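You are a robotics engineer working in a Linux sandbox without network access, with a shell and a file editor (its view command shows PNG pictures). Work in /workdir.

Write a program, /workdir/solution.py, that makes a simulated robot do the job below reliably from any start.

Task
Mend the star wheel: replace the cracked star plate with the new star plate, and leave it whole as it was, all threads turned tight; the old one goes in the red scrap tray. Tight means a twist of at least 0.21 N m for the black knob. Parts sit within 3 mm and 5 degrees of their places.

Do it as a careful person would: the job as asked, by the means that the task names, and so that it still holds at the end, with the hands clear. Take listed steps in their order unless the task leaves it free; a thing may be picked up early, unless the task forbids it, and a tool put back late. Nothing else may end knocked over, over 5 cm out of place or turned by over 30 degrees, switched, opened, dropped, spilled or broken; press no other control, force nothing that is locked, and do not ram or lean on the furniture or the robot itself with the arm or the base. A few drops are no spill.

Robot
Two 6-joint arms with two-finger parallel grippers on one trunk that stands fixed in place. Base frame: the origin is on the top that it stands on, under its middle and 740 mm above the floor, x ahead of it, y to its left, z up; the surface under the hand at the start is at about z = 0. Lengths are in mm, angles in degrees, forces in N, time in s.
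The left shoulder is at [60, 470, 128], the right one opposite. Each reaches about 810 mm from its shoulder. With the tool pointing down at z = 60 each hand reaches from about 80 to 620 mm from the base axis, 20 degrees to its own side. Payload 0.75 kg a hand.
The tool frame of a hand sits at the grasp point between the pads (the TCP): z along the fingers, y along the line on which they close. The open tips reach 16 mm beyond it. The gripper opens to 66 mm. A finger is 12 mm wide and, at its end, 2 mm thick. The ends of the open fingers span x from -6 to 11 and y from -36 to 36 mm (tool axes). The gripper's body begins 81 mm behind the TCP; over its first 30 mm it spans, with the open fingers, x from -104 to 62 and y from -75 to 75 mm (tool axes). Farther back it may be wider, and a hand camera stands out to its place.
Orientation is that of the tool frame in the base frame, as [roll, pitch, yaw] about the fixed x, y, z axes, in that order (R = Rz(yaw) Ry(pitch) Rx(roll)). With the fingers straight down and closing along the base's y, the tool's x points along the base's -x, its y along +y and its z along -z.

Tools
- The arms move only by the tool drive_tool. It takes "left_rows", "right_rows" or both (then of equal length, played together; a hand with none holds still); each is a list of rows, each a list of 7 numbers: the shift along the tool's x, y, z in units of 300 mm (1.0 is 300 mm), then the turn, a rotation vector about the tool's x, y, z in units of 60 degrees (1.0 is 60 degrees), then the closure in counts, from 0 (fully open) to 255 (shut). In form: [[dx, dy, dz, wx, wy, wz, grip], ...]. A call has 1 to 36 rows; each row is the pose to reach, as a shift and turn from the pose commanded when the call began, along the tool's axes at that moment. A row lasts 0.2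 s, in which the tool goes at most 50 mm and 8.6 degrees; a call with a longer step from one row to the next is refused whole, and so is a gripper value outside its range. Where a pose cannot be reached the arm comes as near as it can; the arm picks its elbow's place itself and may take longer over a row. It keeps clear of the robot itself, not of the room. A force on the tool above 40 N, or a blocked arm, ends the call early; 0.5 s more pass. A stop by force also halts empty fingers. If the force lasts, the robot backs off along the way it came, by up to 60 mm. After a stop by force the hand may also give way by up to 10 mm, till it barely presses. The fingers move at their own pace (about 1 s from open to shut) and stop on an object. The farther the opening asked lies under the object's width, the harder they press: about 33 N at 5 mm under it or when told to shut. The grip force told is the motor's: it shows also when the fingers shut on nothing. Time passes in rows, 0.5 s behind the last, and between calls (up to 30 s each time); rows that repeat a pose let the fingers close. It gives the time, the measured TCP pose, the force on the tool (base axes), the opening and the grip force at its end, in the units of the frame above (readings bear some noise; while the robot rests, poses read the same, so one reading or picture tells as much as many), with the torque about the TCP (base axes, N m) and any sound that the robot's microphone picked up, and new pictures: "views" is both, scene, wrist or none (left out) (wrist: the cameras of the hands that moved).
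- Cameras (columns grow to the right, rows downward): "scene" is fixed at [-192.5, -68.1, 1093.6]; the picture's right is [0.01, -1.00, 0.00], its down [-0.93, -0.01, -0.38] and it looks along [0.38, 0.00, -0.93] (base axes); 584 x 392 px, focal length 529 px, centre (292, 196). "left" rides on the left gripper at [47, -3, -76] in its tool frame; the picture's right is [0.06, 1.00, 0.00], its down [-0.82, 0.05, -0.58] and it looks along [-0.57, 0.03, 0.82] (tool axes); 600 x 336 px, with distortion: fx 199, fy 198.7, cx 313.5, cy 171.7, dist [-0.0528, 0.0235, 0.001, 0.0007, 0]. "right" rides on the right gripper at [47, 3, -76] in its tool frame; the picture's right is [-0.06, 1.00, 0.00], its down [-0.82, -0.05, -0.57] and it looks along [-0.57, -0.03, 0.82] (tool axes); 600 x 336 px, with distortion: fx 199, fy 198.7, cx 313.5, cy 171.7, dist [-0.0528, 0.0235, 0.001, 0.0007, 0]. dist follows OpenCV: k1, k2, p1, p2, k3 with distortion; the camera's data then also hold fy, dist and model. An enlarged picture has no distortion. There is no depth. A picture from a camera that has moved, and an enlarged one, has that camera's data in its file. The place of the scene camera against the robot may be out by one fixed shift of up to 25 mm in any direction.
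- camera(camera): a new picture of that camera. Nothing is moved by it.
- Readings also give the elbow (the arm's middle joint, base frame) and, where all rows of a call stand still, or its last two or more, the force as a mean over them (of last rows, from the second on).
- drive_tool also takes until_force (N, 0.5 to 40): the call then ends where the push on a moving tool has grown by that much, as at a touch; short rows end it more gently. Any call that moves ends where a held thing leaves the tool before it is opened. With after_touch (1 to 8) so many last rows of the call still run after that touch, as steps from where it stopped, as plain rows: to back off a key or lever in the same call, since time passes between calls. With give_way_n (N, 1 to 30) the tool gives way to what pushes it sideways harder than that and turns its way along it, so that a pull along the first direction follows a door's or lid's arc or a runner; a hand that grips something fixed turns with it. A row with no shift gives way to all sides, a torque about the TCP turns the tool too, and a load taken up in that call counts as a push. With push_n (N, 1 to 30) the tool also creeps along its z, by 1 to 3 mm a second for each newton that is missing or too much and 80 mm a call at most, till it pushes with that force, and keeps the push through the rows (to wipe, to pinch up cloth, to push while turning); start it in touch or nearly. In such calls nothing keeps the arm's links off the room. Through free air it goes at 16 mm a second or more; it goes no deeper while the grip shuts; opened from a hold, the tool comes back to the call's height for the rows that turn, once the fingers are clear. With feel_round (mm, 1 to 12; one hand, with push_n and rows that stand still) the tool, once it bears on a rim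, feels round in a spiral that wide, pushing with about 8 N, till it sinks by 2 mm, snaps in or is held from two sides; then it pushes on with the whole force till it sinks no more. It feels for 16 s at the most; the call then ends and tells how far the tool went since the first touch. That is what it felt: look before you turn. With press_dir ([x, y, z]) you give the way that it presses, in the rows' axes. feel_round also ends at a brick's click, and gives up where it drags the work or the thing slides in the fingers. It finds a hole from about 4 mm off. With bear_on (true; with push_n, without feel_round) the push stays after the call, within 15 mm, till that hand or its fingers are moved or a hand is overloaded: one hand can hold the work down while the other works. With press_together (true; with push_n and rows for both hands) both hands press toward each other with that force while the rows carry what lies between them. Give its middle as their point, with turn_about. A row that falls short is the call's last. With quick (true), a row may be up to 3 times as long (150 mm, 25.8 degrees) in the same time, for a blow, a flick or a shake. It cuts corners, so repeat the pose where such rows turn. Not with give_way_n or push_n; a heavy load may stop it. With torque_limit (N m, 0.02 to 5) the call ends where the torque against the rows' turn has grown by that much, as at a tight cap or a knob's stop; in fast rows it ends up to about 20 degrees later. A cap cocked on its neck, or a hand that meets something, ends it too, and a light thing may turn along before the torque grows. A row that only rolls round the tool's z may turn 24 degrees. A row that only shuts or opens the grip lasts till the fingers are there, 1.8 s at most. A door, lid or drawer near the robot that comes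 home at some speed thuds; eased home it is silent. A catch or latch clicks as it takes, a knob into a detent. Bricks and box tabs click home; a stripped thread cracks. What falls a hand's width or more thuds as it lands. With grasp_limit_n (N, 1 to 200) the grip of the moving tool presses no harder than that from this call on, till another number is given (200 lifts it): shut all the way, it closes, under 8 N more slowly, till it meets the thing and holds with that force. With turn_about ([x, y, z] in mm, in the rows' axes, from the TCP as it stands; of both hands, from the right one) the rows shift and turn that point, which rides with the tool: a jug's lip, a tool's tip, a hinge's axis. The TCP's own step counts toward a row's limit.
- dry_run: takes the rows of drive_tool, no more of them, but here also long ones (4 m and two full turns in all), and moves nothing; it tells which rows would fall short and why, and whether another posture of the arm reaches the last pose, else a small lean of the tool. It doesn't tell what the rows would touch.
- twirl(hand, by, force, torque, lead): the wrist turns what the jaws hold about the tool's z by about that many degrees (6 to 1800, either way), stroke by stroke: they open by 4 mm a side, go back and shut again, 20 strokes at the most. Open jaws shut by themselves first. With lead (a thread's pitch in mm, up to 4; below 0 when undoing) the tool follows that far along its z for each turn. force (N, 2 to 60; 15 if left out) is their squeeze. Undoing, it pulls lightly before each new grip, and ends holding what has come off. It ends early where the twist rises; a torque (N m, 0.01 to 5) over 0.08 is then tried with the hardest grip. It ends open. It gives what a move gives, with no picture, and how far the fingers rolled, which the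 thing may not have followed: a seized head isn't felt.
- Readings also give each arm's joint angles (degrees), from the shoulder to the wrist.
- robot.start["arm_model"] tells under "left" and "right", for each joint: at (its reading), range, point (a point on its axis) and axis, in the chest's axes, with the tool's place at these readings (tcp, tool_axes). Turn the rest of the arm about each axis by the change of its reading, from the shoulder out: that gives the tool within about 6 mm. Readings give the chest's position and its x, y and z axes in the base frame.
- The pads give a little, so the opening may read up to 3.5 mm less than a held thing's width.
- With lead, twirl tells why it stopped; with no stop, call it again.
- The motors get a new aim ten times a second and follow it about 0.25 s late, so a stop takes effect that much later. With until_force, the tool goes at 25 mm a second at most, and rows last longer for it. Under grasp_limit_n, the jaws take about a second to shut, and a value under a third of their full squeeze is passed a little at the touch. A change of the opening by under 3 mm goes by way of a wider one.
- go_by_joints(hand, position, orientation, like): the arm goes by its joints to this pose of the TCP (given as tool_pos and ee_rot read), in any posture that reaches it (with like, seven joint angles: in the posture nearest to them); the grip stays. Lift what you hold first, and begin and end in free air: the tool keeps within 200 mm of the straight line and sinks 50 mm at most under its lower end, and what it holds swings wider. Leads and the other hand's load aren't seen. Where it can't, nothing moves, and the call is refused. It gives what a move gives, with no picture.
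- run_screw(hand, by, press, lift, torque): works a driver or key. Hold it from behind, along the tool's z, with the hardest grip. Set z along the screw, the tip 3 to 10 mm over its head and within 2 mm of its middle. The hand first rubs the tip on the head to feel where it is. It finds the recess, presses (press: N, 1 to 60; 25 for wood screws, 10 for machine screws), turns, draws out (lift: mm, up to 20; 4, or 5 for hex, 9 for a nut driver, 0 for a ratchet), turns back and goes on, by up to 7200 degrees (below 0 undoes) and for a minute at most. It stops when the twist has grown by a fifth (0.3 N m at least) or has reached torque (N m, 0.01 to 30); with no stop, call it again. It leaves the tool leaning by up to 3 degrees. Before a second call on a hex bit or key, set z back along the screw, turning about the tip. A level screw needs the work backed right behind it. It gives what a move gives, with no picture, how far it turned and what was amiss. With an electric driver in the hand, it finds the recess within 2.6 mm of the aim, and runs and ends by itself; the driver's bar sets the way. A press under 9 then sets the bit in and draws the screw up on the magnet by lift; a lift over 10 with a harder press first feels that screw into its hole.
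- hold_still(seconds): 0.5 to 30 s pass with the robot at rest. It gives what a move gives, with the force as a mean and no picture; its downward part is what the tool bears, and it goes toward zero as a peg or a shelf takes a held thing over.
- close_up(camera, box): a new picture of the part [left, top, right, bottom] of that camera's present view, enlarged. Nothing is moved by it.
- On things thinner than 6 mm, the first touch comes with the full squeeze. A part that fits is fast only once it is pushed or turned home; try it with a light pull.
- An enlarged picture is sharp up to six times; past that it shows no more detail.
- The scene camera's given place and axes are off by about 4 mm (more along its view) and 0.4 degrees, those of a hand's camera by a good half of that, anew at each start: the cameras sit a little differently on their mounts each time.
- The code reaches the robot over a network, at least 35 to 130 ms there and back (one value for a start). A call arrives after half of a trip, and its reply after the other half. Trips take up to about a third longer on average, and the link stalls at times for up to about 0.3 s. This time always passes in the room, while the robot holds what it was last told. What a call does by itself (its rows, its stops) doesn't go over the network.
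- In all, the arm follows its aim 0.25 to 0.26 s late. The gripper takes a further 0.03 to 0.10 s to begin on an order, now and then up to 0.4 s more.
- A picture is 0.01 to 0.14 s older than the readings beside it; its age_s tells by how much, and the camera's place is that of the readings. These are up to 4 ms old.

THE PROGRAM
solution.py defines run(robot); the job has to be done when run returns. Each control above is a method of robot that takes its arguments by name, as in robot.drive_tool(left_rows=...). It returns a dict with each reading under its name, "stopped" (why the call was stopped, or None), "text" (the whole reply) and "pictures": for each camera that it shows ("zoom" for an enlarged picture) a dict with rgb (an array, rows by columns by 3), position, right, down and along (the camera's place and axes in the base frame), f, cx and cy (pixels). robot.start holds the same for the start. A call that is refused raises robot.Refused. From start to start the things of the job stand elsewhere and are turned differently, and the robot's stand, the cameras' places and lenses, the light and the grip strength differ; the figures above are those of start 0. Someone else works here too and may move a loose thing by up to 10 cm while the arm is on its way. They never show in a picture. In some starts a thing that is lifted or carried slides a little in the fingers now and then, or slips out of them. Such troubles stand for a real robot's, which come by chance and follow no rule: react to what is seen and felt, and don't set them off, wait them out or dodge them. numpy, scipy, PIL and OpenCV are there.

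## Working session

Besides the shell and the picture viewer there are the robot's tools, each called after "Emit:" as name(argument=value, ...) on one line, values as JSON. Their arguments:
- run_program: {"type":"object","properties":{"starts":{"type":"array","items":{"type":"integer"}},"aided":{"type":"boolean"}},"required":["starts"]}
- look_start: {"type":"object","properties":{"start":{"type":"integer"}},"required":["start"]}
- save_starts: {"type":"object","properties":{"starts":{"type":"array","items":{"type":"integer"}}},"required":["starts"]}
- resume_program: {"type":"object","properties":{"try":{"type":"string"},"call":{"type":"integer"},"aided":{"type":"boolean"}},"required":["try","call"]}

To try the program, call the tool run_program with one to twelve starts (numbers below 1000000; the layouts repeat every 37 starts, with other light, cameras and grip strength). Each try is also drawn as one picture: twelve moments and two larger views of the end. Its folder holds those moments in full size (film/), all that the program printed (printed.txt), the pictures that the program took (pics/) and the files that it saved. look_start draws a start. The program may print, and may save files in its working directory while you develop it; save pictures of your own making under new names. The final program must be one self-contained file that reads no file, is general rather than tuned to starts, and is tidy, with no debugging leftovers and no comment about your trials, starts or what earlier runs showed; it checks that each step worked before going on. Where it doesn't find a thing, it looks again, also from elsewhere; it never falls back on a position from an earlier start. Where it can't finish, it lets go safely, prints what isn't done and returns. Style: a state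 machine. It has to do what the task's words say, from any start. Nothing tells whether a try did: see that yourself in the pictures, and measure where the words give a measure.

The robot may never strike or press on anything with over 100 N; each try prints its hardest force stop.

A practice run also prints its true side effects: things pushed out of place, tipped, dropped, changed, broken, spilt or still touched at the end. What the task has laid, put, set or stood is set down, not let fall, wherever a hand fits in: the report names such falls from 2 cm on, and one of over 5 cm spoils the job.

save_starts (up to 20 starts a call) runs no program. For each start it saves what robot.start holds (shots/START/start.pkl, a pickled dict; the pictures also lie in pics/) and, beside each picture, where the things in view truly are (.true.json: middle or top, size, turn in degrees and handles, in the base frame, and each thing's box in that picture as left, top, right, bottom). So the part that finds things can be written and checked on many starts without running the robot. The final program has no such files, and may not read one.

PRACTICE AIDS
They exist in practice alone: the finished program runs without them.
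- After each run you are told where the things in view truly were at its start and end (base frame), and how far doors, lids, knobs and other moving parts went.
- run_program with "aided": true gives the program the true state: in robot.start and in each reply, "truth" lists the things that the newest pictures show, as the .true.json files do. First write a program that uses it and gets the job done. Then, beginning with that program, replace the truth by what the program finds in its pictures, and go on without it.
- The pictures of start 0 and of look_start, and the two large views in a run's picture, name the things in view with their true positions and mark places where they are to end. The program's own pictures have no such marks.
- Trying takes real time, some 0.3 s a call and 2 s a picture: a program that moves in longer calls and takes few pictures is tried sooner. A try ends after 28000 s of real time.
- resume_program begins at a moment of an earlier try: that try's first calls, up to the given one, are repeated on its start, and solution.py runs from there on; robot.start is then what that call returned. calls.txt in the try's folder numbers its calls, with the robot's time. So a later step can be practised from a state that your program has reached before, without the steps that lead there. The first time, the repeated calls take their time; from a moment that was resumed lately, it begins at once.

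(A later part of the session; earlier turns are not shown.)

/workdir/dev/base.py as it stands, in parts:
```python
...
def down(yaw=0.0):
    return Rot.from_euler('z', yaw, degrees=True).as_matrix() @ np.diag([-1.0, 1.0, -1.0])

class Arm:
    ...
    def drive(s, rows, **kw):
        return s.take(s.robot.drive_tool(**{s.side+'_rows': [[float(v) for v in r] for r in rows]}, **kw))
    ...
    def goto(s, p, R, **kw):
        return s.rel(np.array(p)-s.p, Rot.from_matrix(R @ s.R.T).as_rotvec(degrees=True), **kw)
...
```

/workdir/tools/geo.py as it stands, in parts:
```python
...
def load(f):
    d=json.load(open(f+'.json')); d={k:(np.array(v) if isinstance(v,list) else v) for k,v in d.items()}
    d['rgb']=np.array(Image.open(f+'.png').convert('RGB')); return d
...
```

Emit:
run_program(starts=[0,3], aided=true)

```text
start 0: the program ran to its end; ended at 94 s after 111 calls; force stops 0; side effects: none; picture: runs/005_start0/film.png
truly, at the start (base frame, mm): new star plate middle [247.0, 314.0, 29.0], turned -41.0 degrees; blue star plate middle [175.0, 50.0, 97.0], turned -90.0 degrees; black knob middle [211.0, 50.0, 113.0], turned -90.0 degrees; black knob middle [157.0, 81.0, 113.0], turned -90.0 degrees; black knob middle [157.0, 19.0, 113.0], turned -90.0 degrees; cracked star plate middle [175.0, 50.0, 55.0], turned -90.0 degrees; red scrap tray top [205.0, -240.0, 4.0], turned -180.0 degrees; plate stand middle [247.0, 314.0, 12.0], turned -61.0 degrees; star wheel leaflet middle [495.0, 7.0, 133.0], turned -91.0 degrees; masking tape middle [535.0, -450.0, 13.0], turned -90.0 degrees; red scrap tray middle [205.0, -240.0, 14.0], turned -90.0 degrees
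truly, at the end (base frame, mm): new star plate middle [247.0, 314.0, 29.0], turned -41.0 degrees; blue star plate middle [175.0, 50.0, 97.0], turned -90.0 degrees; black knob middle [211.0, 50.0, 113.0], turned -90.0 degrees; black knob middle [157.0, 81.0, 113.0], turned -90.0 degrees; black knob middle [157.0, 19.0, 113.0], turned -90.0 degrees; cracked star plate middle [175.0, 50.0, 55.0], turned -90.0 degrees; red scrap tray top [205.0, -240.0, 4.0], turned -180.0 degrees; plate stand middle [247.0, 314.0, 12.0], turned -61.0 degrees; star wheel leaflet middle [495.0, 7.0, 133.0], turned -91.0 degrees; red scrap tray middle [205.0, -240.0, 14.0], turned -90.0 degrees; masking tape middle [535.0, -450.0, 13.0], turned -90.0 degrees

start 3: the program ran to its end; ended at 95 s after 111 calls; force stops 0; side effects: none; picture: runs/005_start3/film.png
truly, at the start (base frame, mm): new star plate middle [236.0, 200.0, 29.0], turned -107.0 degrees; blue star plate middle [175.0, 50.0, 97.0], turned -90.0 degrees; black knob middle [211.0, 50.0, 113.0], turned -90.0 degrees; black knob middle [157.0, 81.0, 113.0], turned -90.0 degrees; black knob middle [157.0, 19.0, 113.0], turned -90.0 degrees; cracked star plate middle [175.0, 50.0, 55.0], turned -90.0 degrees; red scrap tray top [205.0, -240.0, 4.0], turned 180.0 degrees; star wheel leaflet middle [498.0, 137.0, 133.0], turned -93.0 degrees; plate stand middle [236.0, 200.0, 12.0], turned -127.0 degrees; red scrap tray middle [205.0, -240.0, 14.0], turned -90.0 degrees
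truly, at the end (base frame, mm): new star plate middle [236.0, 200.0, 29.0], turned -107.0 degrees; blue star plate middle [175.0, 50.0, 97.0], turned -90.0 degrees; black knob middle [211.0, 50.0, 113.0], turned -90.0 degrees; black knob middle [157.0, 81.0, 113.0], turned -90.0 degrees; black knob middle [157.0, 19.0, 113.0], turned -90.0 degrees; cracked star plate middle [175.0, 50.0, 55.0], turned -90.0 degrees; red scrap tray top [205.0, -240.0, 4.0], turned 180.0 degrees; plate stand middle [236.0, 200.0, 12.0], turned -127.0 degrees; star wheel leaflet middle [498.0, 137.0, 133.0], turned -93.0 degrees; red scrap tray middle [205.0, -240.0, 14.0], turned -90.0 degrees
```

```bash
cd /workdir; ls runs; cat >> tools/geo.py <<'EOF'
class Kin:
    def __init__(s,m,chest=(0,0,128.)):
        s.idx=[0,1,3,4,5,6]
        s.at=np.array(m['at'])[s.idx]; s.pt=np.array(m['point'])[s.idx]+chest; ax=np.array(m['axis'])[s.idx]; s.ax=ax/np.linalg.norm(ax,axis=1)[:,None]
        s.p=np.array(m['tcp'])+chest; u,_,v=np.linalg.svd(np.array(m['tool_axes']).T); s.R=u@v
    def fk(s,q):
        R=np.eye(3);t=np.zeros(3);A=[];P=[]
        for a,p,d in zip(s.ax,s.pt,q-s.at):
            A.append(R@a);P.append(R@p+t)
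            r=Rot.from_rotvec(a*d,degrees=True).as_matrix()
            t=R@(p-r@p)+t;R=R@r
        p=R@s.p+t;A=np.array(A)
        return p,R@s.R,np.vstack([np.radians(np.cross(A,p-np.array(P))).T,A.T])
    def ik(s,p,R,q):
        q=np.array(q,float)
        for i in range(10):
            p0,R0,J=s.fk(q); q+=np.linalg.solve(J,np.r_[p-p0,Rot.from_matrix(R@R0.T).as_rotvec(degrees=True)])
        return q
EOF
cat > /tmp/f.py <<'EOF'
import sys,glob; sys.path.insert(0,'/workdir/tools')
from geo import *
import matplotlib; matplotlib.use('Agg'); import matplotlib.pyplot as plt
np.set_printoptions(suppress=True,precision=2)
fig,axs=plt.subplots(6,2,figsize=(16,11))
for j,f in enumerate(sorted(glob.glob('/workdir/runs/*/rec.pkl'))[-2:]):
    rec,m=pickle.load(open(f,'rb')); K=Kin(m['left'])
    q=np.array([np.array(r['q'])[K.idx] for r in rec]); qm=np.array([K.ik(r['p'],r['R'],a) for r,a in zip(rec,q)]); qc=np.array([K.ik(r['cp'],r['cR'],a) for r,a in zip(rec,q)])
    print((qm-q).mean(0),(qm-q).std(0))
    for k in range(6): axs[k,j].plot(qc[:,k],'.-');axs[k,j].plot(qm[:,k],'.-');axs[k,j].plot(q[:,k],'k,');axs[k,j].grid()
plt.tight_layout();plt.savefig('/tmp/a.png',dpi=85)
EOF
python3 /tmp/f.py
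```

```text
001_start0
004_start0
005_start0
005_start3Traceback (most recent call last):
  File "/tmp/f.py", line 3, in <module>
    import matplotlib; matplotlib.use('Agg'); import matplotlib.pyplot as plt
    ^^^^^^^^^^^^^^^^^
ModuleNotFoundError: No module named 'matplotlib'
```

View /tmp/a.png

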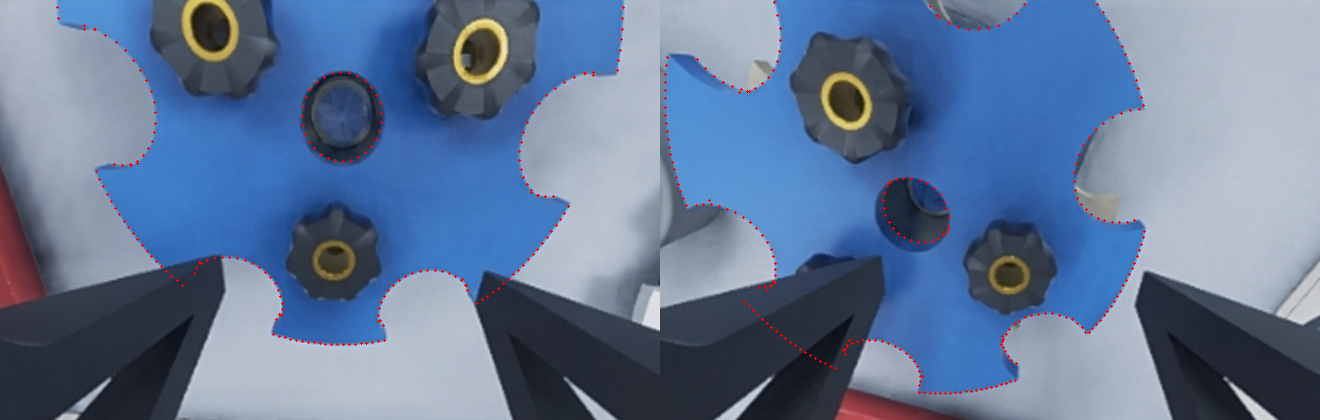

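```bash
cd /workdir; cat >> tools/geo.py <<'EOF'
def plot(series,w=750,h=170,title=''):
    im=np.full((h,w,3),255,np.uint8); lo=min(np.min(s) for s in series); hi=max(np.max(s) for s in series)+1e-9
    for s,c in zip(series,[(0,0,255),(255,0,0),(0,150,0),(0,0,0)]):
        pts=np.c_[40+np.arange(len(s))*(w-45)/len(s),h-5-(np.array(s)-lo)/(hi-lo)*(h-10)].astype(np.int32)
        cv2.polylines(im,[pts],False,c,1,cv2.LINE_AA)
        for p in pts: cv2.circle(im,tuple(map(int,p)),1,c,-1)
    cv2.putText(im,f'{hi:.2f} {title}',(0,12),0,.4,(0,0,0));cv2.putText(im,f'{lo:.2f}',(0,h-3),0,.4,(0,0,0)); im[-1]=128
    return im
EOF
cat > /tmp/f.py <<'EOF'
import sys,glob; sys.path.insert(0,'/workdir/tools')
from geo import *
np.set_printoptions(suppress=True,precision=2)
cols=[]
for j,f in enumerate(sorted(glob.glob('/workdir/runs/*/rec.pkl'))[-2:]):
    rec,m=pickle.load(open(f,'rb')); K=Kin(m['left'])
    q=np.array([np.array(r['q'])[K.idx] for r in rec]); qm=np.array([K.ik(r['p'],r['R'],a) for r,a in zip(rec,q)]); qc=np.array([K.ik(r['cp'],r['cR'],a) for r,a in zip(rec,q)])
    print((qm-q).mean(0),(qm-q).std(0))
    cols.append(np.vstack([plot([qc[:,k],qm[:,k],q[:,k]]) for k in range(6)]))
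Image.fromarray(np.hstack(cols)).save('/tmp/a.png')
EOF
python3 /tmp/f.py
```

```text
[-0.01  0.01 -0.    0.02  0.01 -0.01] [0.03 0.03 0.05 0.05 0.05 0.04]
[ 0.01  0.01 -0.02 -0.03  0.02  0.01] [0.04 0.03 0.05 0.04 0.05 0.05]
```

View /tmp/a.png

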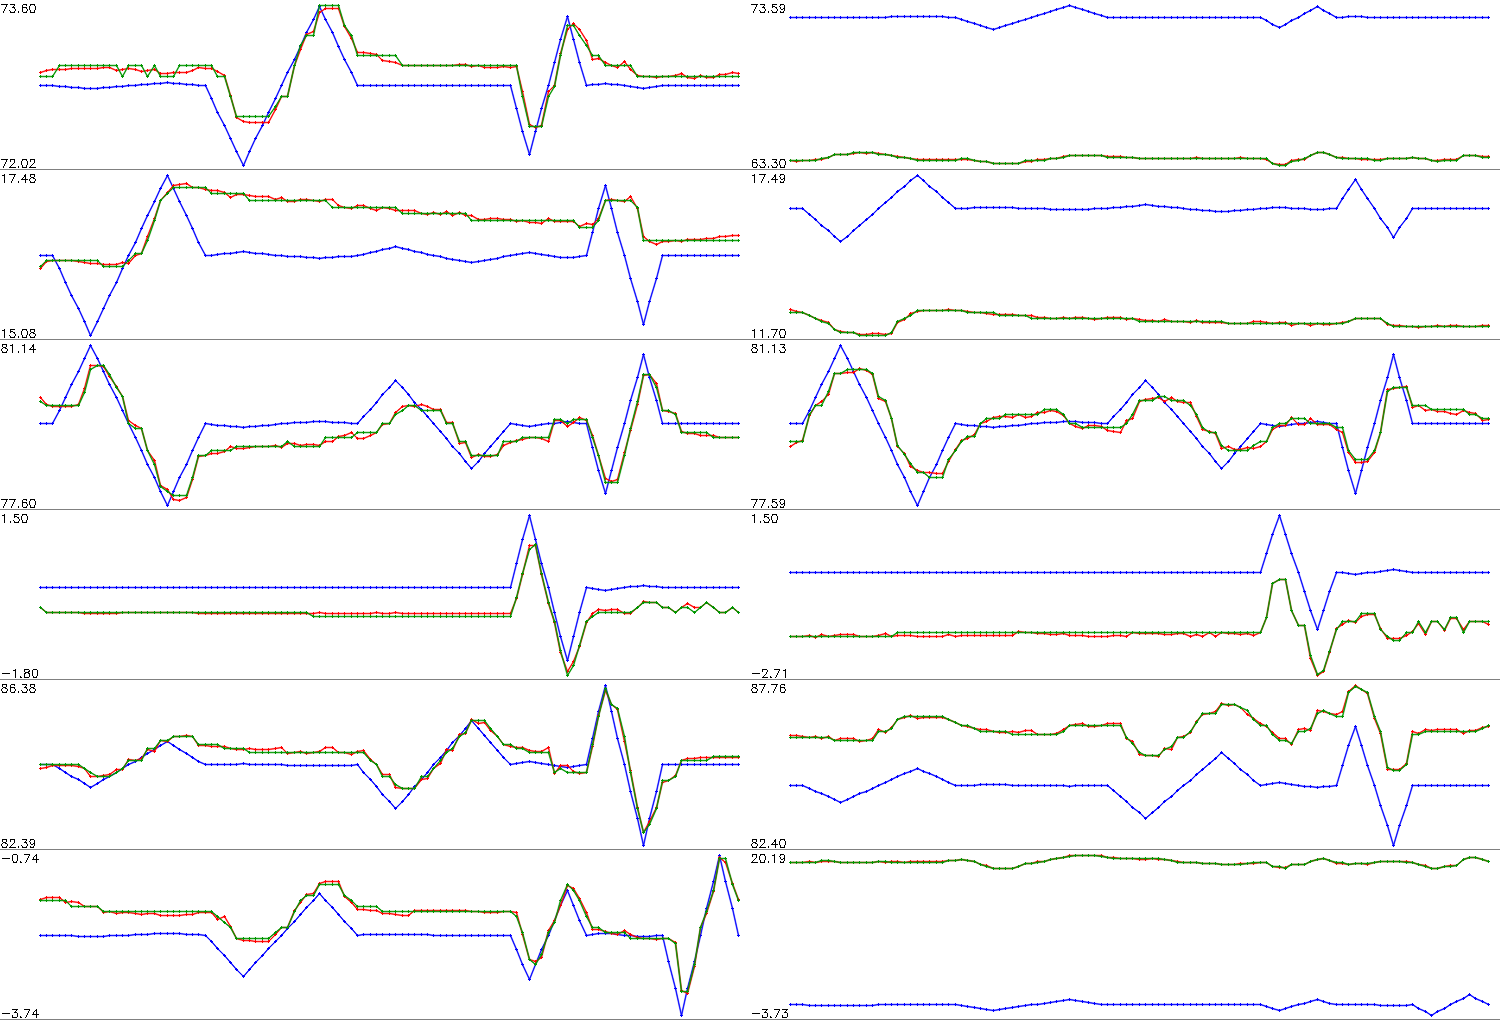

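```bash
cd /workdir
python3 - <<'EOF'
s=open('/workdir/tools/geo.py').read()
k=s[s.index('class Kin'):s.index('def plot')]
open('/workdir/dev/kin.py','w').write(k)
EOF
cat > dev/e3.py <<'EOF'
def run(robot):
    np.set_printoptions(suppress=True,precision=2,linewidth=200)
    log=[]
    Rr=Arm(robot,'right',log); Rr.goto((300,-470,325),down(0))
    L=Arm(robot,'left',log); K=Kin(robot.start['arm_model']['left'])
    cp,cR=L.p.copy(),L.R.copy()
    def go(poses):
        nonlocal cp,cR
        rows=[[*(cR.T@(p-cp)/300),*(Rot.from_matrix(cR.T@R).as_rotvec(degrees=True)/60),0] for p,R in poses]
        r=L.drive(rows); cp,cR=poses[-1]
        return K.ik(L.p,L.R,np.array(r['left_joint angles'])[K.idx])
    c=np.array([190.,50,190]);R0=down(-75); p0=cp.copy()
    q=go([(p0+(c-p0)*k/12,down(-75*k/12)) for k in range(1,13)])
    rng=np.random.default_rng(0)
    D=np.array([.25,.9,.7,.55,.55,.6])
    def seqs(name):
        if name=='alt10': return [D*a*(-1)**k for k,a in enumerate(np.linspace(2.2,.6,10))]+[0*D]
        if name=='alt20': return [D*a*(-1)**k for k,a in enumerate(np.linspace(2.5,.6,20))]+[0*D]
        if name=='alt2x8': return [D*a*(-1)**k for k,a in enumerate(np.linspace(2.,.6,8)) for _ in (0,1)]+[0*D]
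        if name=='ramp4': return [D*np.array([1,-1,-1,1,1,1])*a for a in (3,3,2,1,0)]
        if name=='ramp8': return [D*np.array([1,-1,-1,1,1,1])*a for a in (3.5,3.5,2,1.5,1,.6,.3,0)]
    for name in ('alt10','alt20','alt2x8','ramp4','ramp8'):
        E=[];Q=[]
        for i in range(8):
            t=c+rng.uniform(-1.5,1.5,3); qt=K.ik(t,R0,q)
            q=go([K.fk(qt+d)[:2] for d in seqs(name)])
            E.append(R0.T@(L.p-t));Q.append(q-qt)
        print(name,np.mean(E,0),np.std(E,0),np.mean(Q,0),np.std(Q,0))
        E=[]
        for k in range(1,5):
            q=go([(t-[0,0,8*k-4],R0),(t-[0,0,8*k],R0)]); E.append(R0.T@(L.p-cp))
        print('   descent',*E)
        q=go([(t,R0)])
EOF
cat dev/base.py dev/kin.py dev/e3.py > solution.py
```

```text
(no output)
```

Emit:
run_program(starts=[0,3,5], aided=true)

```text
start 0: the program crashed; ended at 4 s after 3 calls; force stops 0; side effects: none; picture: runs/006_start0/film.png
truly, at the start (base frame, mm): new star plate middle [247.0, 314.0, 29.0], turned -41.0 degrees; blue star plate middle [175.0, 50.0, 97.0], turned -90.0 degrees; black knob middle [211.0, 50.0, 113.0], turned -90.0 degrees; black knob middle [157.0, 81.0, 113.0], turned -90.0 degrees; black knob middle [157.0, 19.0, 113.0], turned -90.0 degrees; cracked star plate middle [175.0, 50.0, 55.0], turned -90.0 degrees; red scrap tray top [205.0, -240.0, 4.0], turned -180.0 degrees; plate stand middle [247.0, 314.0, 12.0], turned -61.0 degrees; star wheel leaflet middle [495.0, 7.0, 133.0], turned -91.0 degrees; masking tape middle [535.0, -450.0, 13.0], turned -90.0 degrees; red scrap tray middle [205.0, -240.0, 14.0], turned -90.0 degrees
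truly, at the end (base frame, mm): new star plate middle [247.0, 314.0, 29.0], turned -41.0 degrees; blue star plate middle [175.0, 50.0, 97.0], turned -90.0 degrees; black knob middle [211.0, 50.0, 113.0], turned -90.0 degrees; black knob middle [157.0, 81.0, 113.0], turned -90.0 degrees; black knob middle [157.0, 19.0, 113.0], turned -90.0 degrees; cracked star plate middle [175.0, 50.0, 55.0], turned -90.0 degrees; red scrap tray top [205.0, -240.0, 4.0], turned -180.0 degrees; plate stand middle [247.0, 314.0, 12.0], turned -61.0 degrees; star wheel leaflet middle [495.0, 7.0, 133.0], turned -91.0 degrees; red scrap tray middle [205.0, -240.0, 14.0], turned -90.0 degrees; masking tape middle [535.0, -450.0, 13.0], turned -90.0 degrees
Traceback (most recent call last):
  File "solution.py", line 79, in run
    q=go([K.fk(qt+d)[:2] for d in seqs(name)])
  File "solution.py", line 63, in go
    r=L.drive(rows); cp,cR=poses[-1]
  File "solution.py", line 18, in drive
    return s.take(s.robot.drive_tool(**{s.side+'_rows': [[float(v) for v in r] for r in rows]}, **kw))
                  ~~~~~~~~~~~~~~~~~~^^^^^^^^^^^^^^^^^^^^^^^^^^^^^^^^^^^^^^^^^^^^^^^^^^^^^^^^^^^^^^^^^
Refused: row 2 steps farther than a row can; nothing moved

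start 3: the program crashed; ended at 6 s after 3 calls; force stops 0; side effects: none; picture: runs/006_start3/film.png
truly, at the start (base frame, mm): new star plate middle [236.0, 200.0, 29.0], turned -107.0 degrees; blue star plate middle [175.0, 50.0, 97.0], turned -90.0 degrees; black knob middle [211.0, 50.0, 113.0], turned -90.0 degrees; black knob middle [157.0, 81.0, 113.0], turned -90.0 degrees; black knob middle [157.0, 19.0, 113.0], turned -90.0 degrees; cracked star plate middle [175.0, 50.0, 55.0], turned -90.0 degrees; red scrap tray top [205.0, -240.0, 4.0], turned 180.0 degrees; star wheel leaflet middle [498.0, 137.0, 133.0], turned -93.0 degrees; plate stand middle [236.0, 200.0, 12.0], turned -127.0 degrees; red scrap tray middle [205.0, -240.0, 14.0], turned -90.0 degrees
truly, at the end (base frame, mm): new star plate middle [236.0, 200.0, 29.0], turned -107.0 degrees; blue star plate middle [175.0, 50.0, 97.0], turned -90.0 degrees; black knob middle [157.0, 81.0, 113.0], turned -90.0 degrees; black knob middle [157.0, 19.0, 113.0], turned -90.0 degrees; cracked star plate middle [175.0, 50.0, 55.0], turned -90.0 degrees; red scrap tray top [205.0, -240.0, 4.0], turned 180.0 degrees; plate stand middle [236.0, 200.0, 12.0], turned -127.0 degrees; star wheel leaflet middle [498.0, 137.0, 133.0], turned -93.0 degrees; red scrap tray middle [205.0, -240.0, 14.0], turned -90.0 degrees; masking tape middle [535.0, -450.0, 13.0], turned -90.0 degrees
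Traceback (most recent call last):
  File "solution.py", line 79, in run
    q=go([K.fk(qt+d)[:2] for d in seqs(name)])
  File "solution.py", line 63, in go
    r=L.drive(rows); cp,cR=poses[-1]
  File "solution.py", line 18, in drive
    return s.take(s.robot.drive_tool(**{s.side+'_rows': [[float(v) for v in r] for r in rows]}, **kw))
                  ~~~~~~~~~~~~~~~~~~^^^^^^^^^^^^^^^^^^^^^^^^^^^^^^^^^^^^^^^^^^^^^^^^^^^^^^^^^^^^^^^^^
Refused: row 2 steps farther than a row can; nothing moved

start 5: the program crashed; ended at 6 s after 3 calls; force stops 0; side effects: none; picture: runs/006_start5/film.png
truly, at the start (base frame, mm): new star plate middle [166.0, 215.0, 29.0], turned -95.0 degrees; blue star plate middle [175.0, 50.0, 97.0], turned -90.0 degrees; spacer middle [211.0, 50.0, 76.0], turned -90.0 degrees; spacer middle [157.0, 81.0, 76.0], turned -90.0 degrees; spacer middle [157.0, 19.0, 76.0], turned -90.0 degrees; black knob middle [211.0, 50.0, 113.0], turned -90.0 degrees; black knob middle [157.0, 81.0, 113.0], turned -90.0 degrees; black knob middle [157.0, 19.0, 113.0], turned -90.0 degrees; cracked star plate middle [175.0, 50.0, 55.0], turned -90.0 degrees; red scrap tray top [205.0, -240.0, 4.0], turned 180.0 degrees; star wheel leaflet middle [488.0, 74.0, 133.0], turned -87.0 degrees; plate stand middle [166.0, 215.0, 12.0], turned -115.0 degrees; red scrap tray middle [205.0, -240.0, 14.0], turned -90.0 degrees
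truly, at the end (base frame, mm): new star plate middle [166.0, 215.0, 29.0], turned -95.0 degrees; blue star plate middle [175.0, 50.0, 97.0], turned -90.0 degrees; spacer middle [211.0, 50.0, 76.0], turned -90.0 degrees; spacer middle [157.0, 81.0, 76.0], turned -90.0 degrees; spacer middle [157.0, 19.0, 76.0], turned -90.0 degrees; black knob middle [211.0, 50.0, 113.0], turned -90.0 degrees; black knob middle [157.0, 81.0, 113.0], turned -90.0 degrees; black knob middle [157.0, 19.0, 113.0], turned -90.0 degrees; cracked star plate middle [175.0, 50.0, 55.0], turned -90.0 degrees; red scrap tray top [205.0, -240.0, 4.0], turned 180.0 degrees; plate stand middle [166.0, 215.0, 12.0], turned -115.0 degrees; star wheel leaflet middle [488.0, 74.0, 133.0], turned -87.0 degrees; red scrap tray middle [205.0, -240.0, 14.0], turned -90.0 degrees; masking tape middle [535.0, -450.0, 13.0], turned -90.0 degrees
Traceback (most recent call last):
  File "solution.py", line 79, in run
    q=go([K.fk(qt+d)[:2] for d in seqs(name)])
  File "solution.py", line 63, in go
    r=L.drive(rows); cp,cR=poses[-1]
  File "solution.py", line 18, in drive
    return s.take(s.robot.drive_tool(**{s.side+'_rows': [[float(v) for v in r] for r in rows]}, **kw))
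                  ~~~~~~~~~~~~~~~~~~^^^^^^^^^^^^^^^^^^^^^^^^^^^^^^^^^^^^^^^^^^^^^^^^^^^^^^^^^^^^^^^^^
Refused: row 2 steps farther than a row can; nothing moved
```

```bash
cd /workdir; sed -i 's/D=np.array(\[.25,.9,.7,.55,.55,.6\])/D=np.array([.25,-.9,-.7,.55,.55,.6])/; s/D\*np.array(\[1,-1,-1,1,1,1\])/D/' dev/e3.py; cat dev/base.py dev/kin.py dev/e3.py > solution.py
```

```text
(no output)
```

Emit:
run_program(starts=[0,3], aided=true)

```text
start 0: the program crashed; ended at 31 s after 16 calls; force stops 0; side effects: none; picture: runs/007_start0/film.png
truly, at the start (base frame, mm): new star plate middle [247.0, 314.0, 29.0], turned -41.0 degrees; blue star plate middle [175.0, 50.0, 97.0], turned -90.0 degrees; black knob middle [211.0, 50.0, 113.0], turned -90.0 degrees; black knob middle [157.0, 81.0, 113.0], turned -90.0 degrees; black knob middle [157.0, 19.0, 113.0], turned -90.0 degrees; cracked star plate middle [175.0, 50.0, 55.0], turned -90.0 degrees; red scrap tray top [205.0, -240.0, 4.0], turned -180.0 degrees; plate stand middle [247.0, 314.0, 12.0], turned -61.0 degrees; star wheel leaflet middle [495.0, 7.0, 133.0], turned -91.0 degrees; masking tape middle [535.0, -450.0, 13.0], turned -90.0 degrees; red scrap tray middle [205.0, -240.0, 14.0], turned -90.0 degrees
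truly, at the end (base frame, mm): new star plate middle [247.0, 314.0, 29.0], turned -41.0 degrees; blue star plate middle [175.0, 50.0, 97.0], turned -90.0 degrees; black knob middle [211.0, 50.0, 113.0], turned -90.0 degrees; black knob middle [157.0, 81.0, 113.0], turned -90.0 degrees; black knob middle [157.0, 19.0, 113.0], turned -90.0 degrees; cracked star plate middle [175.0, 50.0, 55.0], turned -90.0 degrees; red scrap tray top [205.0, -240.0, 4.0], turned -180.0 degrees; plate stand middle [247.0, 314.0, 12.0], turned -61.0 degrees; star wheel leaflet middle [495.0, 7.0, 133.0], turned -91.0 degrees; red scrap tray middle [205.0, -240.0, 14.0], turned -90.0 degrees; masking tape middle [535.0, -450.0, 13.0], turned -90.0 degrees
alt10 [-0.33  0.42  4.09] [0.85 0.8  1.54] [ 0.18  0.53  0.   -0.51  0.06  0.2 ] [0.12 0.28 0.25 0.06 0.15 0.18]
   descent [-1.43  1.82  2.44] [-0.61  1.83  1.54] [-0.63  1.52  0.44] [-0.52  1.13 -0.76]
Traceback (most recent call last):
  File "solution.py", line 79, in run
    q=go([K.fk(qt+d)[:2] for d in seqs(name)])
  File "solution.py", line 63, in go
    r=L.drive(rows); cp,cR=poses[-1]
  File "solution.py", line 18, in drive
    return s.take(s.robot.drive_tool(**{s.side+'_rows': [[float(v) for v in r] for r in rows]}, **kw))
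                  ~~~~~~~~~~~~~~~~~~^^^^^^^^^^^^^^^^^^^^^^^^^^^^^^^^^^^^^^^^^^^^^^^^^^^^^^^^^^^^^^^^^
Refused: row 2 steps farther than a row can; nothing moved

start 3: the program crashed; ended at 34 s after 16 calls; force stops 0; side effects: none; picture: runs/007_start3/film.png
truly, at the start (base frame, mm): new star plate middle [236.0, 200.0, 29.0], turned -107.0 degrees; blue star plate middle [175.0, 50.0, 97.0], turned -90.0 degrees; black knob middle [211.0, 50.0, 113.0], turned -90.0 degrees; black knob middle [157.0, 81.0, 113.0], turned -90.0 degrees; black knob middle [157.0, 19.0, 113.0], turned -90.0 degrees; cracked star plate middle [175.0, 50.0, 55.0], turned -90.0 degrees; red scrap tray top [205.0, -240.0, 4.0], turned 180.0 degrees; star wheel leaflet middle [498.0, 137.0, 133.0], turned -93.0 degrees; plate stand middle [236.0, 200.0, 12.0], turned -127.0 degrees; red scrap tray middle [205.0, -240.0, 14.0], turned -90.0 degrees
truly, at the end (base frame, mm): new star plate middle [236.0, 200.0, 29.0], turned -107.0 degrees; blue star plate middle [175.0, 50.0, 97.0], turned -90.0 degrees; black knob middle [157.0, 81.0, 113.0], turned -90.0 degrees; black knob middle [157.0, 19.0, 113.0], turned -90.0 degrees; cracked star plate middle [175.0, 50.0, 55.0], turned -90.0 degrees; red scrap tray top [205.0, -240.0, 4.0], turned 180.0 degrees; plate stand middle [236.0, 200.0, 12.0], turned -127.0 degrees; star wheel leaflet middle [498.0, 137.0, 133.0], turned -93.0 degrees; red scrap tray middle [205.0, -240.0, 14.0], turned -90.0 degrees; masking tape middle [535.0, -450.0, 13.0], turned -90.0 degrees
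alt10 [0.2  0.93 2.39] [0.75 1.24 1.1 ] [ 0.09  0.33 -0.03 -0.46  0.18  0.04] [0.19 0.18 0.21 0.09 0.09 0.19]
   descent [-0.9   2.17 -3.56] [-0.8   1.78 -2.66] [-0.87  1.66 -4.56] [-0.21  1.11 -4.26]
Traceback (most recent call last):
  File "solution.py", line 79, in run
    q=go([K.fk(qt+d)[:2] for d in seqs(name)])
  File "solution.py", line 63, in go
    r=L.drive(rows); cp,cR=poses[-1]
  File "solution.py", line 18, in drive
    return s.take(s.robot.drive_tool(**{s.side+'_rows': [[float(v) for v in r] for r in rows]}, **kw))
                  ~~~~~~~~~~~~~~~~~~^^^^^^^^^^^^^^^^^^^^^^^^^^^^^^^^^^^^^^^^^^^^^^^^^^^^^^^^^^^^^^^^^
Refused: row 2 steps farther than a row can; nothing moved
```

```bash
cd /workdir; python3 - <<'EOF'
s=open('dev/e3.py').read()
s=s.replace("('alt10','alt20','alt2x8','ramp4','ramp8')","('ramp4','ramp8')")
s+='''
    rec=[]; qt=K.ik(c,R0,q)
    for i in range(120):
        qc=.7*q+.3*qt+np.abs(D)*rng.uniform(-1.6,1.6,6); q0=q
        p,R=K.fk(qc)[:2]
        q=go([((p+cp)/2,R),(p,R)]); F=np.r_[L.F,L.r['left_wrist_torque']]
        q2=go([(p,R)]*2) if i%4==0 else q*np.nan
        rec.append((q0,qc,q,q2,F,K.fk(q)[2].T@(F*np.r_[[180/np.pi/1000]*3,1,1,1])))
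    pickle.dump(np.array(rec),open('rec3.pkl','wb'))
'''
open('dev/e3.py','w').write(s)
EOF
cat dev/base.py dev/kin.py dev/e3.py > solution.py
```

```text
(no output)
```

Emit:
run_program(starts=[0,3], aided=true)

```text
start 0: the program ran to its end; ended at 197 s after 178 calls; force stops 0; side effects: none; picture: runs/008_start0/film.png
truly, at the start (base frame, mm): new star plate middle [247.0, 314.0, 29.0], turned -41.0 degrees; blue star plate middle [175.0, 50.0, 97.0], turned -90.0 degrees; black knob middle [211.0, 50.0, 113.0], turned -90.0 degrees; black knob middle [157.0, 81.0, 113.0], turned -90.0 degrees; black knob middle [157.0, 19.0, 113.0], turned -90.0 degrees; cracked star plate middle [175.0, 50.0, 55.0], turned -90.0 degrees; red scrap tray top [205.0, -240.0, 4.0], turned -180.0 degrees; plate stand middle [247.0, 314.0, 12.0], turned -61.0 degrees; star wheel leaflet middle [495.0, 7.0, 133.0], turned -91.0 degrees; masking tape middle [535.0, -450.0, 13.0], turned -90.0 degrees; red scrap tray middle [205.0, -240.0, 14.0], turned -90.0 degrees
truly, at the end (base frame, mm): new star plate middle [247.0, 314.0, 29.0], turned -41.0 degrees; blue star plate middle [175.0, 50.0, 97.0], turned -90.0 degrees; black knob middle [211.0, 50.0, 113.0], turned -90.0 degrees; black knob middle [157.0, 81.0, 113.0], turned -90.0 degrees; black knob middle [157.0, 19.0, 113.0], turned -90.0 degrees; cracked star plate middle [175.0, 50.0, 55.0], turned -90.0 degrees; red scrap tray top [205.0, -240.0, 4.0], turned -180.0 degrees; plate stand middle [247.0, 314.0, 12.0], turned -61.0 degrees; star wheel leaflet middle [495.0, 7.0, 133.0], turned -91.0 degrees; red scrap tray middle [205.0, -240.0, 14.0], turned -90.0 degrees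; masking tape middle [535.0, -450.0, 13.0], turned -90.0 degrees
ramp4 [-0.16 -1.31 -3.67] [0.89 0.69 0.6 ] [ 0.26 -0.27 -0.31 -0.19  0.21  0.33] [0.1  0.22 0.39 0.07 0.27 0.13]
   descent [-2.12 -0.23 -4.06] [-1.18 -0.29 -3.56] [-1.27 -0.31 -4.96] [-0.04 -0.29 -3.26]
ramp8 [-0.45 -1.62 -4.2 ] [0.52 0.36 0.7 ] [ 0.35 -0.32 -0.33 -0.31  0.13  0.45] [0.06 0.15 0.18 0.08 0.15 0.15]
   descent [-1.04 -1.08 -4.13] [-0.17 -0.84 -3.63] [ 0.55 -0.03 -3.43] [ 0.62  0.09 -3.93]

start 3: the program ran to its end; ended at 203 s after 178 calls; force stops 0; side effects: none; picture: runs/008_start3/film.png
truly, at the start (base frame, mm): new star plate middle [236.0, 200.0, 29.0], turned -107.0 degrees; blue star plate middle [175.0, 50.0, 97.0], turned -90.0 degrees; black knob middle [211.0, 50.0, 113.0], turned -90.0 degrees; black knob middle [157.0, 81.0, 113.0], turned -90.0 degrees; black knob middle [157.0, 19.0, 113.0], turned -90.0 degrees; cracked star plate middle [175.0, 50.0, 55.0], turned -90.0 degrees; red scrap tray top [205.0, -240.0, 4.0], turned 180.0 degrees; star wheel leaflet middle [498.0, 137.0, 133.0], turned -93.0 degrees; plate stand middle [236.0, 200.0, 12.0], turned -127.0 degrees; red scrap tray middle [205.0, -240.0, 14.0], turned -90.0 degrees
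truly, at the end (base frame, mm): new star plate middle [236.0, 200.0, 29.0], turned -107.0 degrees; blue star plate middle [175.0, 50.0, 97.0], turned -90.0 degrees; black knob middle [157.0, 81.0, 113.0], turned -90.0 degrees; black knob middle [157.0, 19.0, 113.0], turned -90.0 degrees; cracked star plate middle [175.0, 50.0, 55.0], turned -90.0 degrees; red scrap tray top [205.0, -240.0, 4.0], turned 180.0 degrees; plate stand middle [236.0, 200.0, 12.0], turned -127.0 degrees; star wheel leaflet middle [498.0, 137.0, 133.0], turned -93.0 degrees; red scrap tray middle [205.0, -240.0, 14.0], turned -90.0 degrees; masking tape middle [535.0, -450.0, 13.0], turned -90.0 degrees
ramp4 [-0.01 -1.2  -4.88] [0.86 0.75 0.85] [ 0.28 -0.39 -0.37 -0.27  0.27  0.36] [0.08 0.2  0.38 0.09 0.26 0.15]
   descent [-0.89 -1.76 -5.16] [-0.38 -1.32 -4.76] [-0.69 -0.57 -4.16] [-0.65 -1.08 -4.36]
ramp8 [ 0.   -1.28 -4.66] [0.31 0.59 0.59] [ 0.32 -0.45 -0.23 -0.33  0.1   0.3 ] [0.09 0.12 0.11 0.11 0.09 0.16]
   descent [ 0.61 -1.05 -4.43] [-0.51 -0.73 -4.73] [-0.42 -0.29 -4.83] [-0.97 -0.54 -5.23]
```

```bash
cd /workdir; cat >> tools/geo.py <<'EOF'
def scat(x,y,w=260,h=240,title=''):
    im=np.full((h,w,3),255,np.uint8); ok=np.isfinite(x)&np.isfinite(y); x=x[ok];y=y[ok]
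    X=np.abs(x).max()*1.05;Y=np.abs(y).max()*1.05
    im[h//2]=200;im[:,w//2]=200;im[-1]=0;im[:,-1]=0
    for a,b in zip(x,y): cv2.circle(im,(int(w/2*(1+a/X)),int(h/2*(1-b/Y))),2,(0,0,255),-1)
    cv2.putText(im,f'{title} x{X:.2f} y{Y:.2f}',(0,12),0,.4,(0,0,0)); return im
EOF
cat > /tmp/f.py <<'EOF'
import sys,glob; sys.path.insert(0,'/workdir/tools')
from geo import *
np.set_printoptions(suppress=True,precision=2)
rows=[]
for j,f in enumerate(sorted(glob.glob('/workdir/runs/*/rec3.pkl'))[-2:]):
    r=pickle.load(open(f,'rb')); q0,qc,q,q2,F,tau=r.transpose(1,0,2)
    rows.append(np.hstack([scat(qc[:,k]-q0[:,k],q[:,k]-q0[:,k],title='move') for k in range(6)]))
    rows.append(np.hstack([scat(qc[:,k]-q[:,k],tau[:,k],title='tau') for k in range(6)]))
    print(np.nanstd(q2-q,0),[np.polyfit(qc[:,k]-q[:,k],tau[:,k],1) for k in range(6)])
Image.fromarray(np.vstack(rows)).save('/tmp/a.png')
EOF
python3 /tmp/f.py
```

```text
[0.02 0.03 0.07 0.02 0.08 0.03] [array([-0.23,  0.  ]), array([-0.61, -0.1 ]), array([-1.81,  0.16]), array([-0.32,  0.16]), array([-0.75, -0.27]), array([-0.02, -0.  ])]
[0.02 0.04 0.08 0.06 0.08 0.05] [array([-0.37,  0.01]), array([-0.58, -0.09]), array([-1.92, -0.12]), array([-0.24,  0.11]), array([-0.45, -0.22]), array([-0.02,  0.  ])]
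```

View /tmp/a.png

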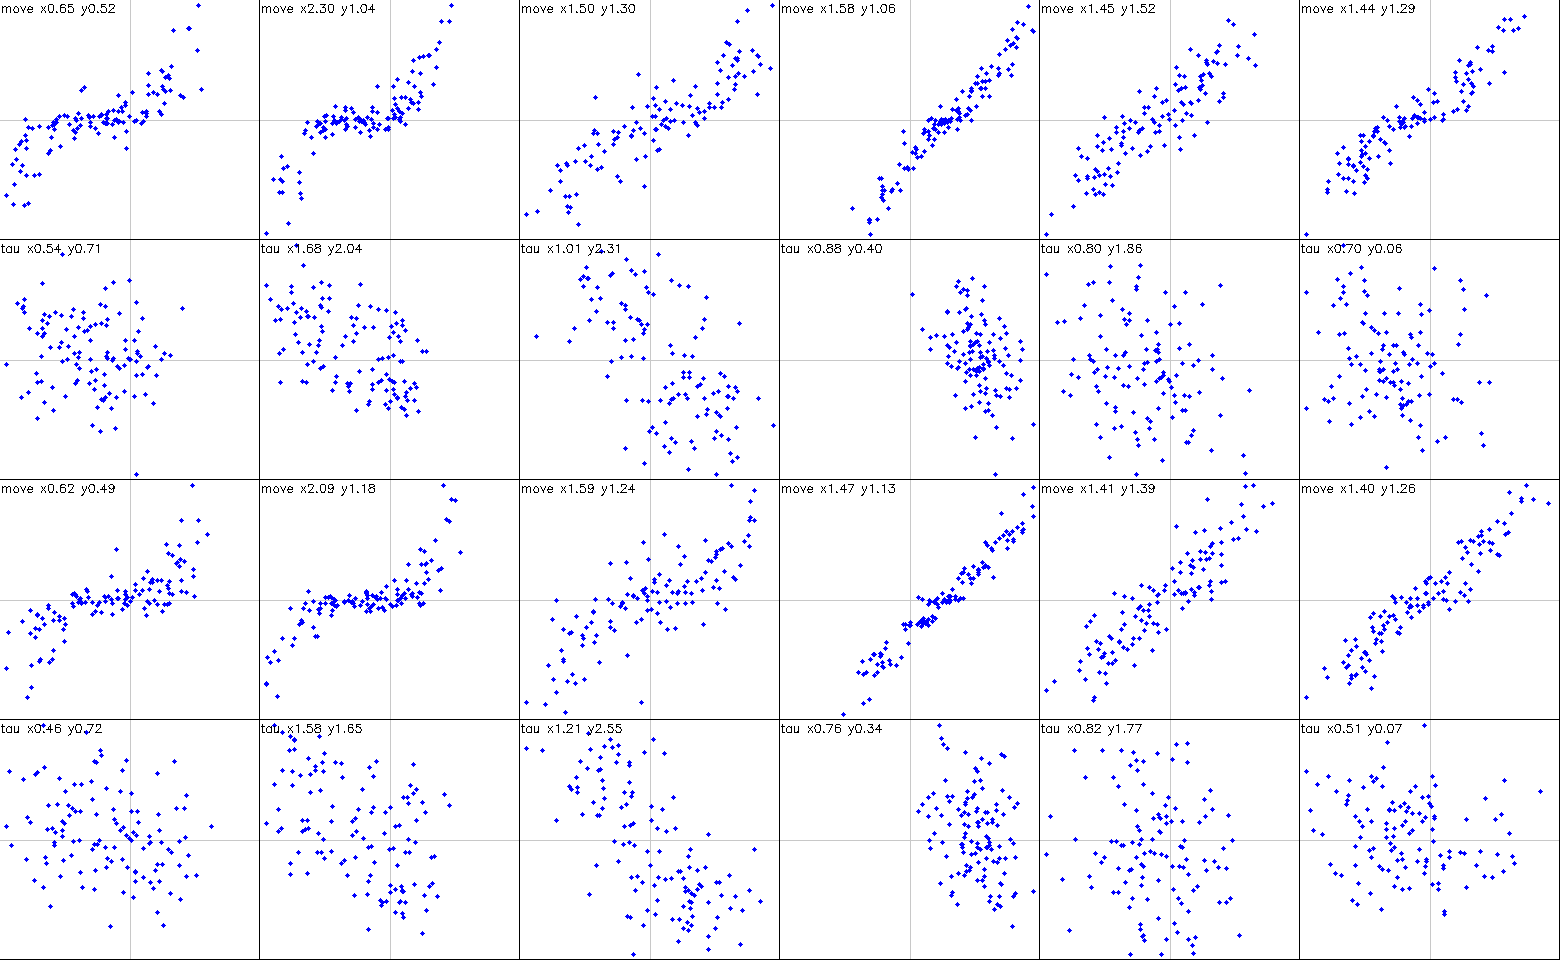

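```bash
cd /workdir
cat > /tmp/f.py <<'EOF'
import sys,glob; sys.path.insert(0,'/workdir/tools')
from geo import *
np.set_printoptions(suppress=True,precision=3,linewidth=200)
ims=[]
for s in range(8):
    st=pickle.load(open(f'/workdir/shots/{s}/start.pkl','rb'))
    for side in ('left','right'):
        p=st['pictures'][side]; R=Rot.from_euler('xyz',st[side+'_ee_rot'],degrees=True).as_matrix()
        print(s,side,R.T@(p['position']-st[side+'_tool_pos']),R.T@p['along'],R.T@p['right'],p['f'],p.get('fy'),p['cx'],p['cy'],p.get('dist'),p['rgb'].shape)
        if s<6: ims.append(cv2.resize(p['rgb'],(450,252)))
Image.fromarray(np.vstack([np.hstack(ims[i:i+4]) for i in (0,4,8)])).save('/tmp/a.png')
EOF
python3 /tmp/f.py
```

```text
0 left [ 47.44   -2.79  -75.116] [-0.576  0.034  0.817] [0.059 0.998 0.   ] 199.0 198.7 313.5 171.7 [-0.053  0.024  0.001  0.001  0.   ] (336, 600, 3)
0 right [ 46.378   2.959 -75.018] [-0.575 -0.034  0.818] [-0.06   0.998 -0.   ] 199.0 198.7 313.5 171.7 [-0.053  0.024  0.001  0.001  0.   ] (336, 600, 3)
1 left [ 47.146  -3.074 -75.328] [-0.575  0.034  0.818] [0.059 0.998 0.001] 199.0 198.7 313.5 171.7 [-0.053  0.024  0.001  0.001  0.   ] (336, 600, 3)
1 right [ 46.714   2.777 -75.429] [-0.575 -0.035  0.817] [-0.06   0.998  0.   ] 199.0 198.7 313.5 171.7 [-0.053  0.024  0.001  0.001  0.   ] (336, 600, 3)
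2 left [ 47.477  -2.807 -75.134] [-0.574  0.035  0.818] [ 0.059  0.998 -0.001] 199.0 198.7 313.5 171.7 [-0.053  0.024  0.001  0.001  0.   ] (336, 600, 3)
2 right [ 46.715   2.907 -75.524] [-0.573 -0.034  0.819] [-0.06   0.998 -0.001] 199.0 198.7 313.5 171.7 [-0.053  0.024  0.001  0.001  0.   ] (336, 600, 3)
3 left [ 46.445  -2.873 -75.132] [-0.575  0.035  0.818] [ 0.06   0.998 -0.001] 199.0 198.7 313.5 171.7 [-0.053  0.024  0.001  0.001  0.   ] (336, 600, 3)
3 right [ 47.414   2.712 -75.316] [-0.574 -0.033  0.818] [-0.06   0.998 -0.002] 199.0 198.7 313.5 171.7 [-0.053  0.024  0.001  0.001  0.   ] (336, 600, 3)
4 left [ 46.876  -2.906 -75.041] [-0.573  0.033  0.819] [0.059 0.998 0.   ] 199.0 198.7 313.5 171.7 [-0.053  0.024  0.001  0.001  0.   ] (336, 600, 3)
4 right [ 47.245   3.111 -75.341] [-0.574 -0.035  0.818] [-0.06   0.998  0.001] 199.0 198.7 313.5 171.7 [-0.053  0.024  0.001  0.001  0.   ] (336, 600, 3)
5 left [ 47.271  -2.527 -75.046] [-0.574  0.035  0.818] [0.062 0.998 0.001] 199.0 198.7 313.5 171.7 [-0.053  0.024  0.001  0.001  0.   ] (336, 600, 3)
5 right [ 47.147   2.411 -75.332] [-0.575 -0.034  0.817] [-0.059  0.998  0.001] 199.0 198.7 313.5 171.7 [-0.053  0.024  0.001  0.001  0.   ] (336, 600, 3)
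6 left [ 46.845  -3.074 -75.23 ] [-0.574  0.034  0.818] [0.06  0.998 0.   ] 199.0 198.7 313.5 171.7 [-0.053  0.024  0.001  0.001  0.   ] (336, 600, 3)
6 right [ 46.913   3.209 -75.426] [-0.573 -0.035  0.819] [-0.06   0.998  0.001] 199.0 198.7 313.5 171.7 [-0.053  0.024  0.001  0.001  0.   ] (336, 600, 3)
7 left [ 47.012  -3.496 -74.972] [-0.575  0.034  0.818] [0.059 0.998 0.   ] 199.0 198.7 313.5 171.7 [-0.053  0.024  0.001  0.001  0.   ] (336, 600, 3)
7 right [ 46.827   3.32  -75.134] [-0.575 -0.036  0.817] [-0.061  0.998  0.001] 199.0 198.7 313.5 171.7 [-0.053  0.024  0.001  0.001  0.   ] (336, 600, 3)
```

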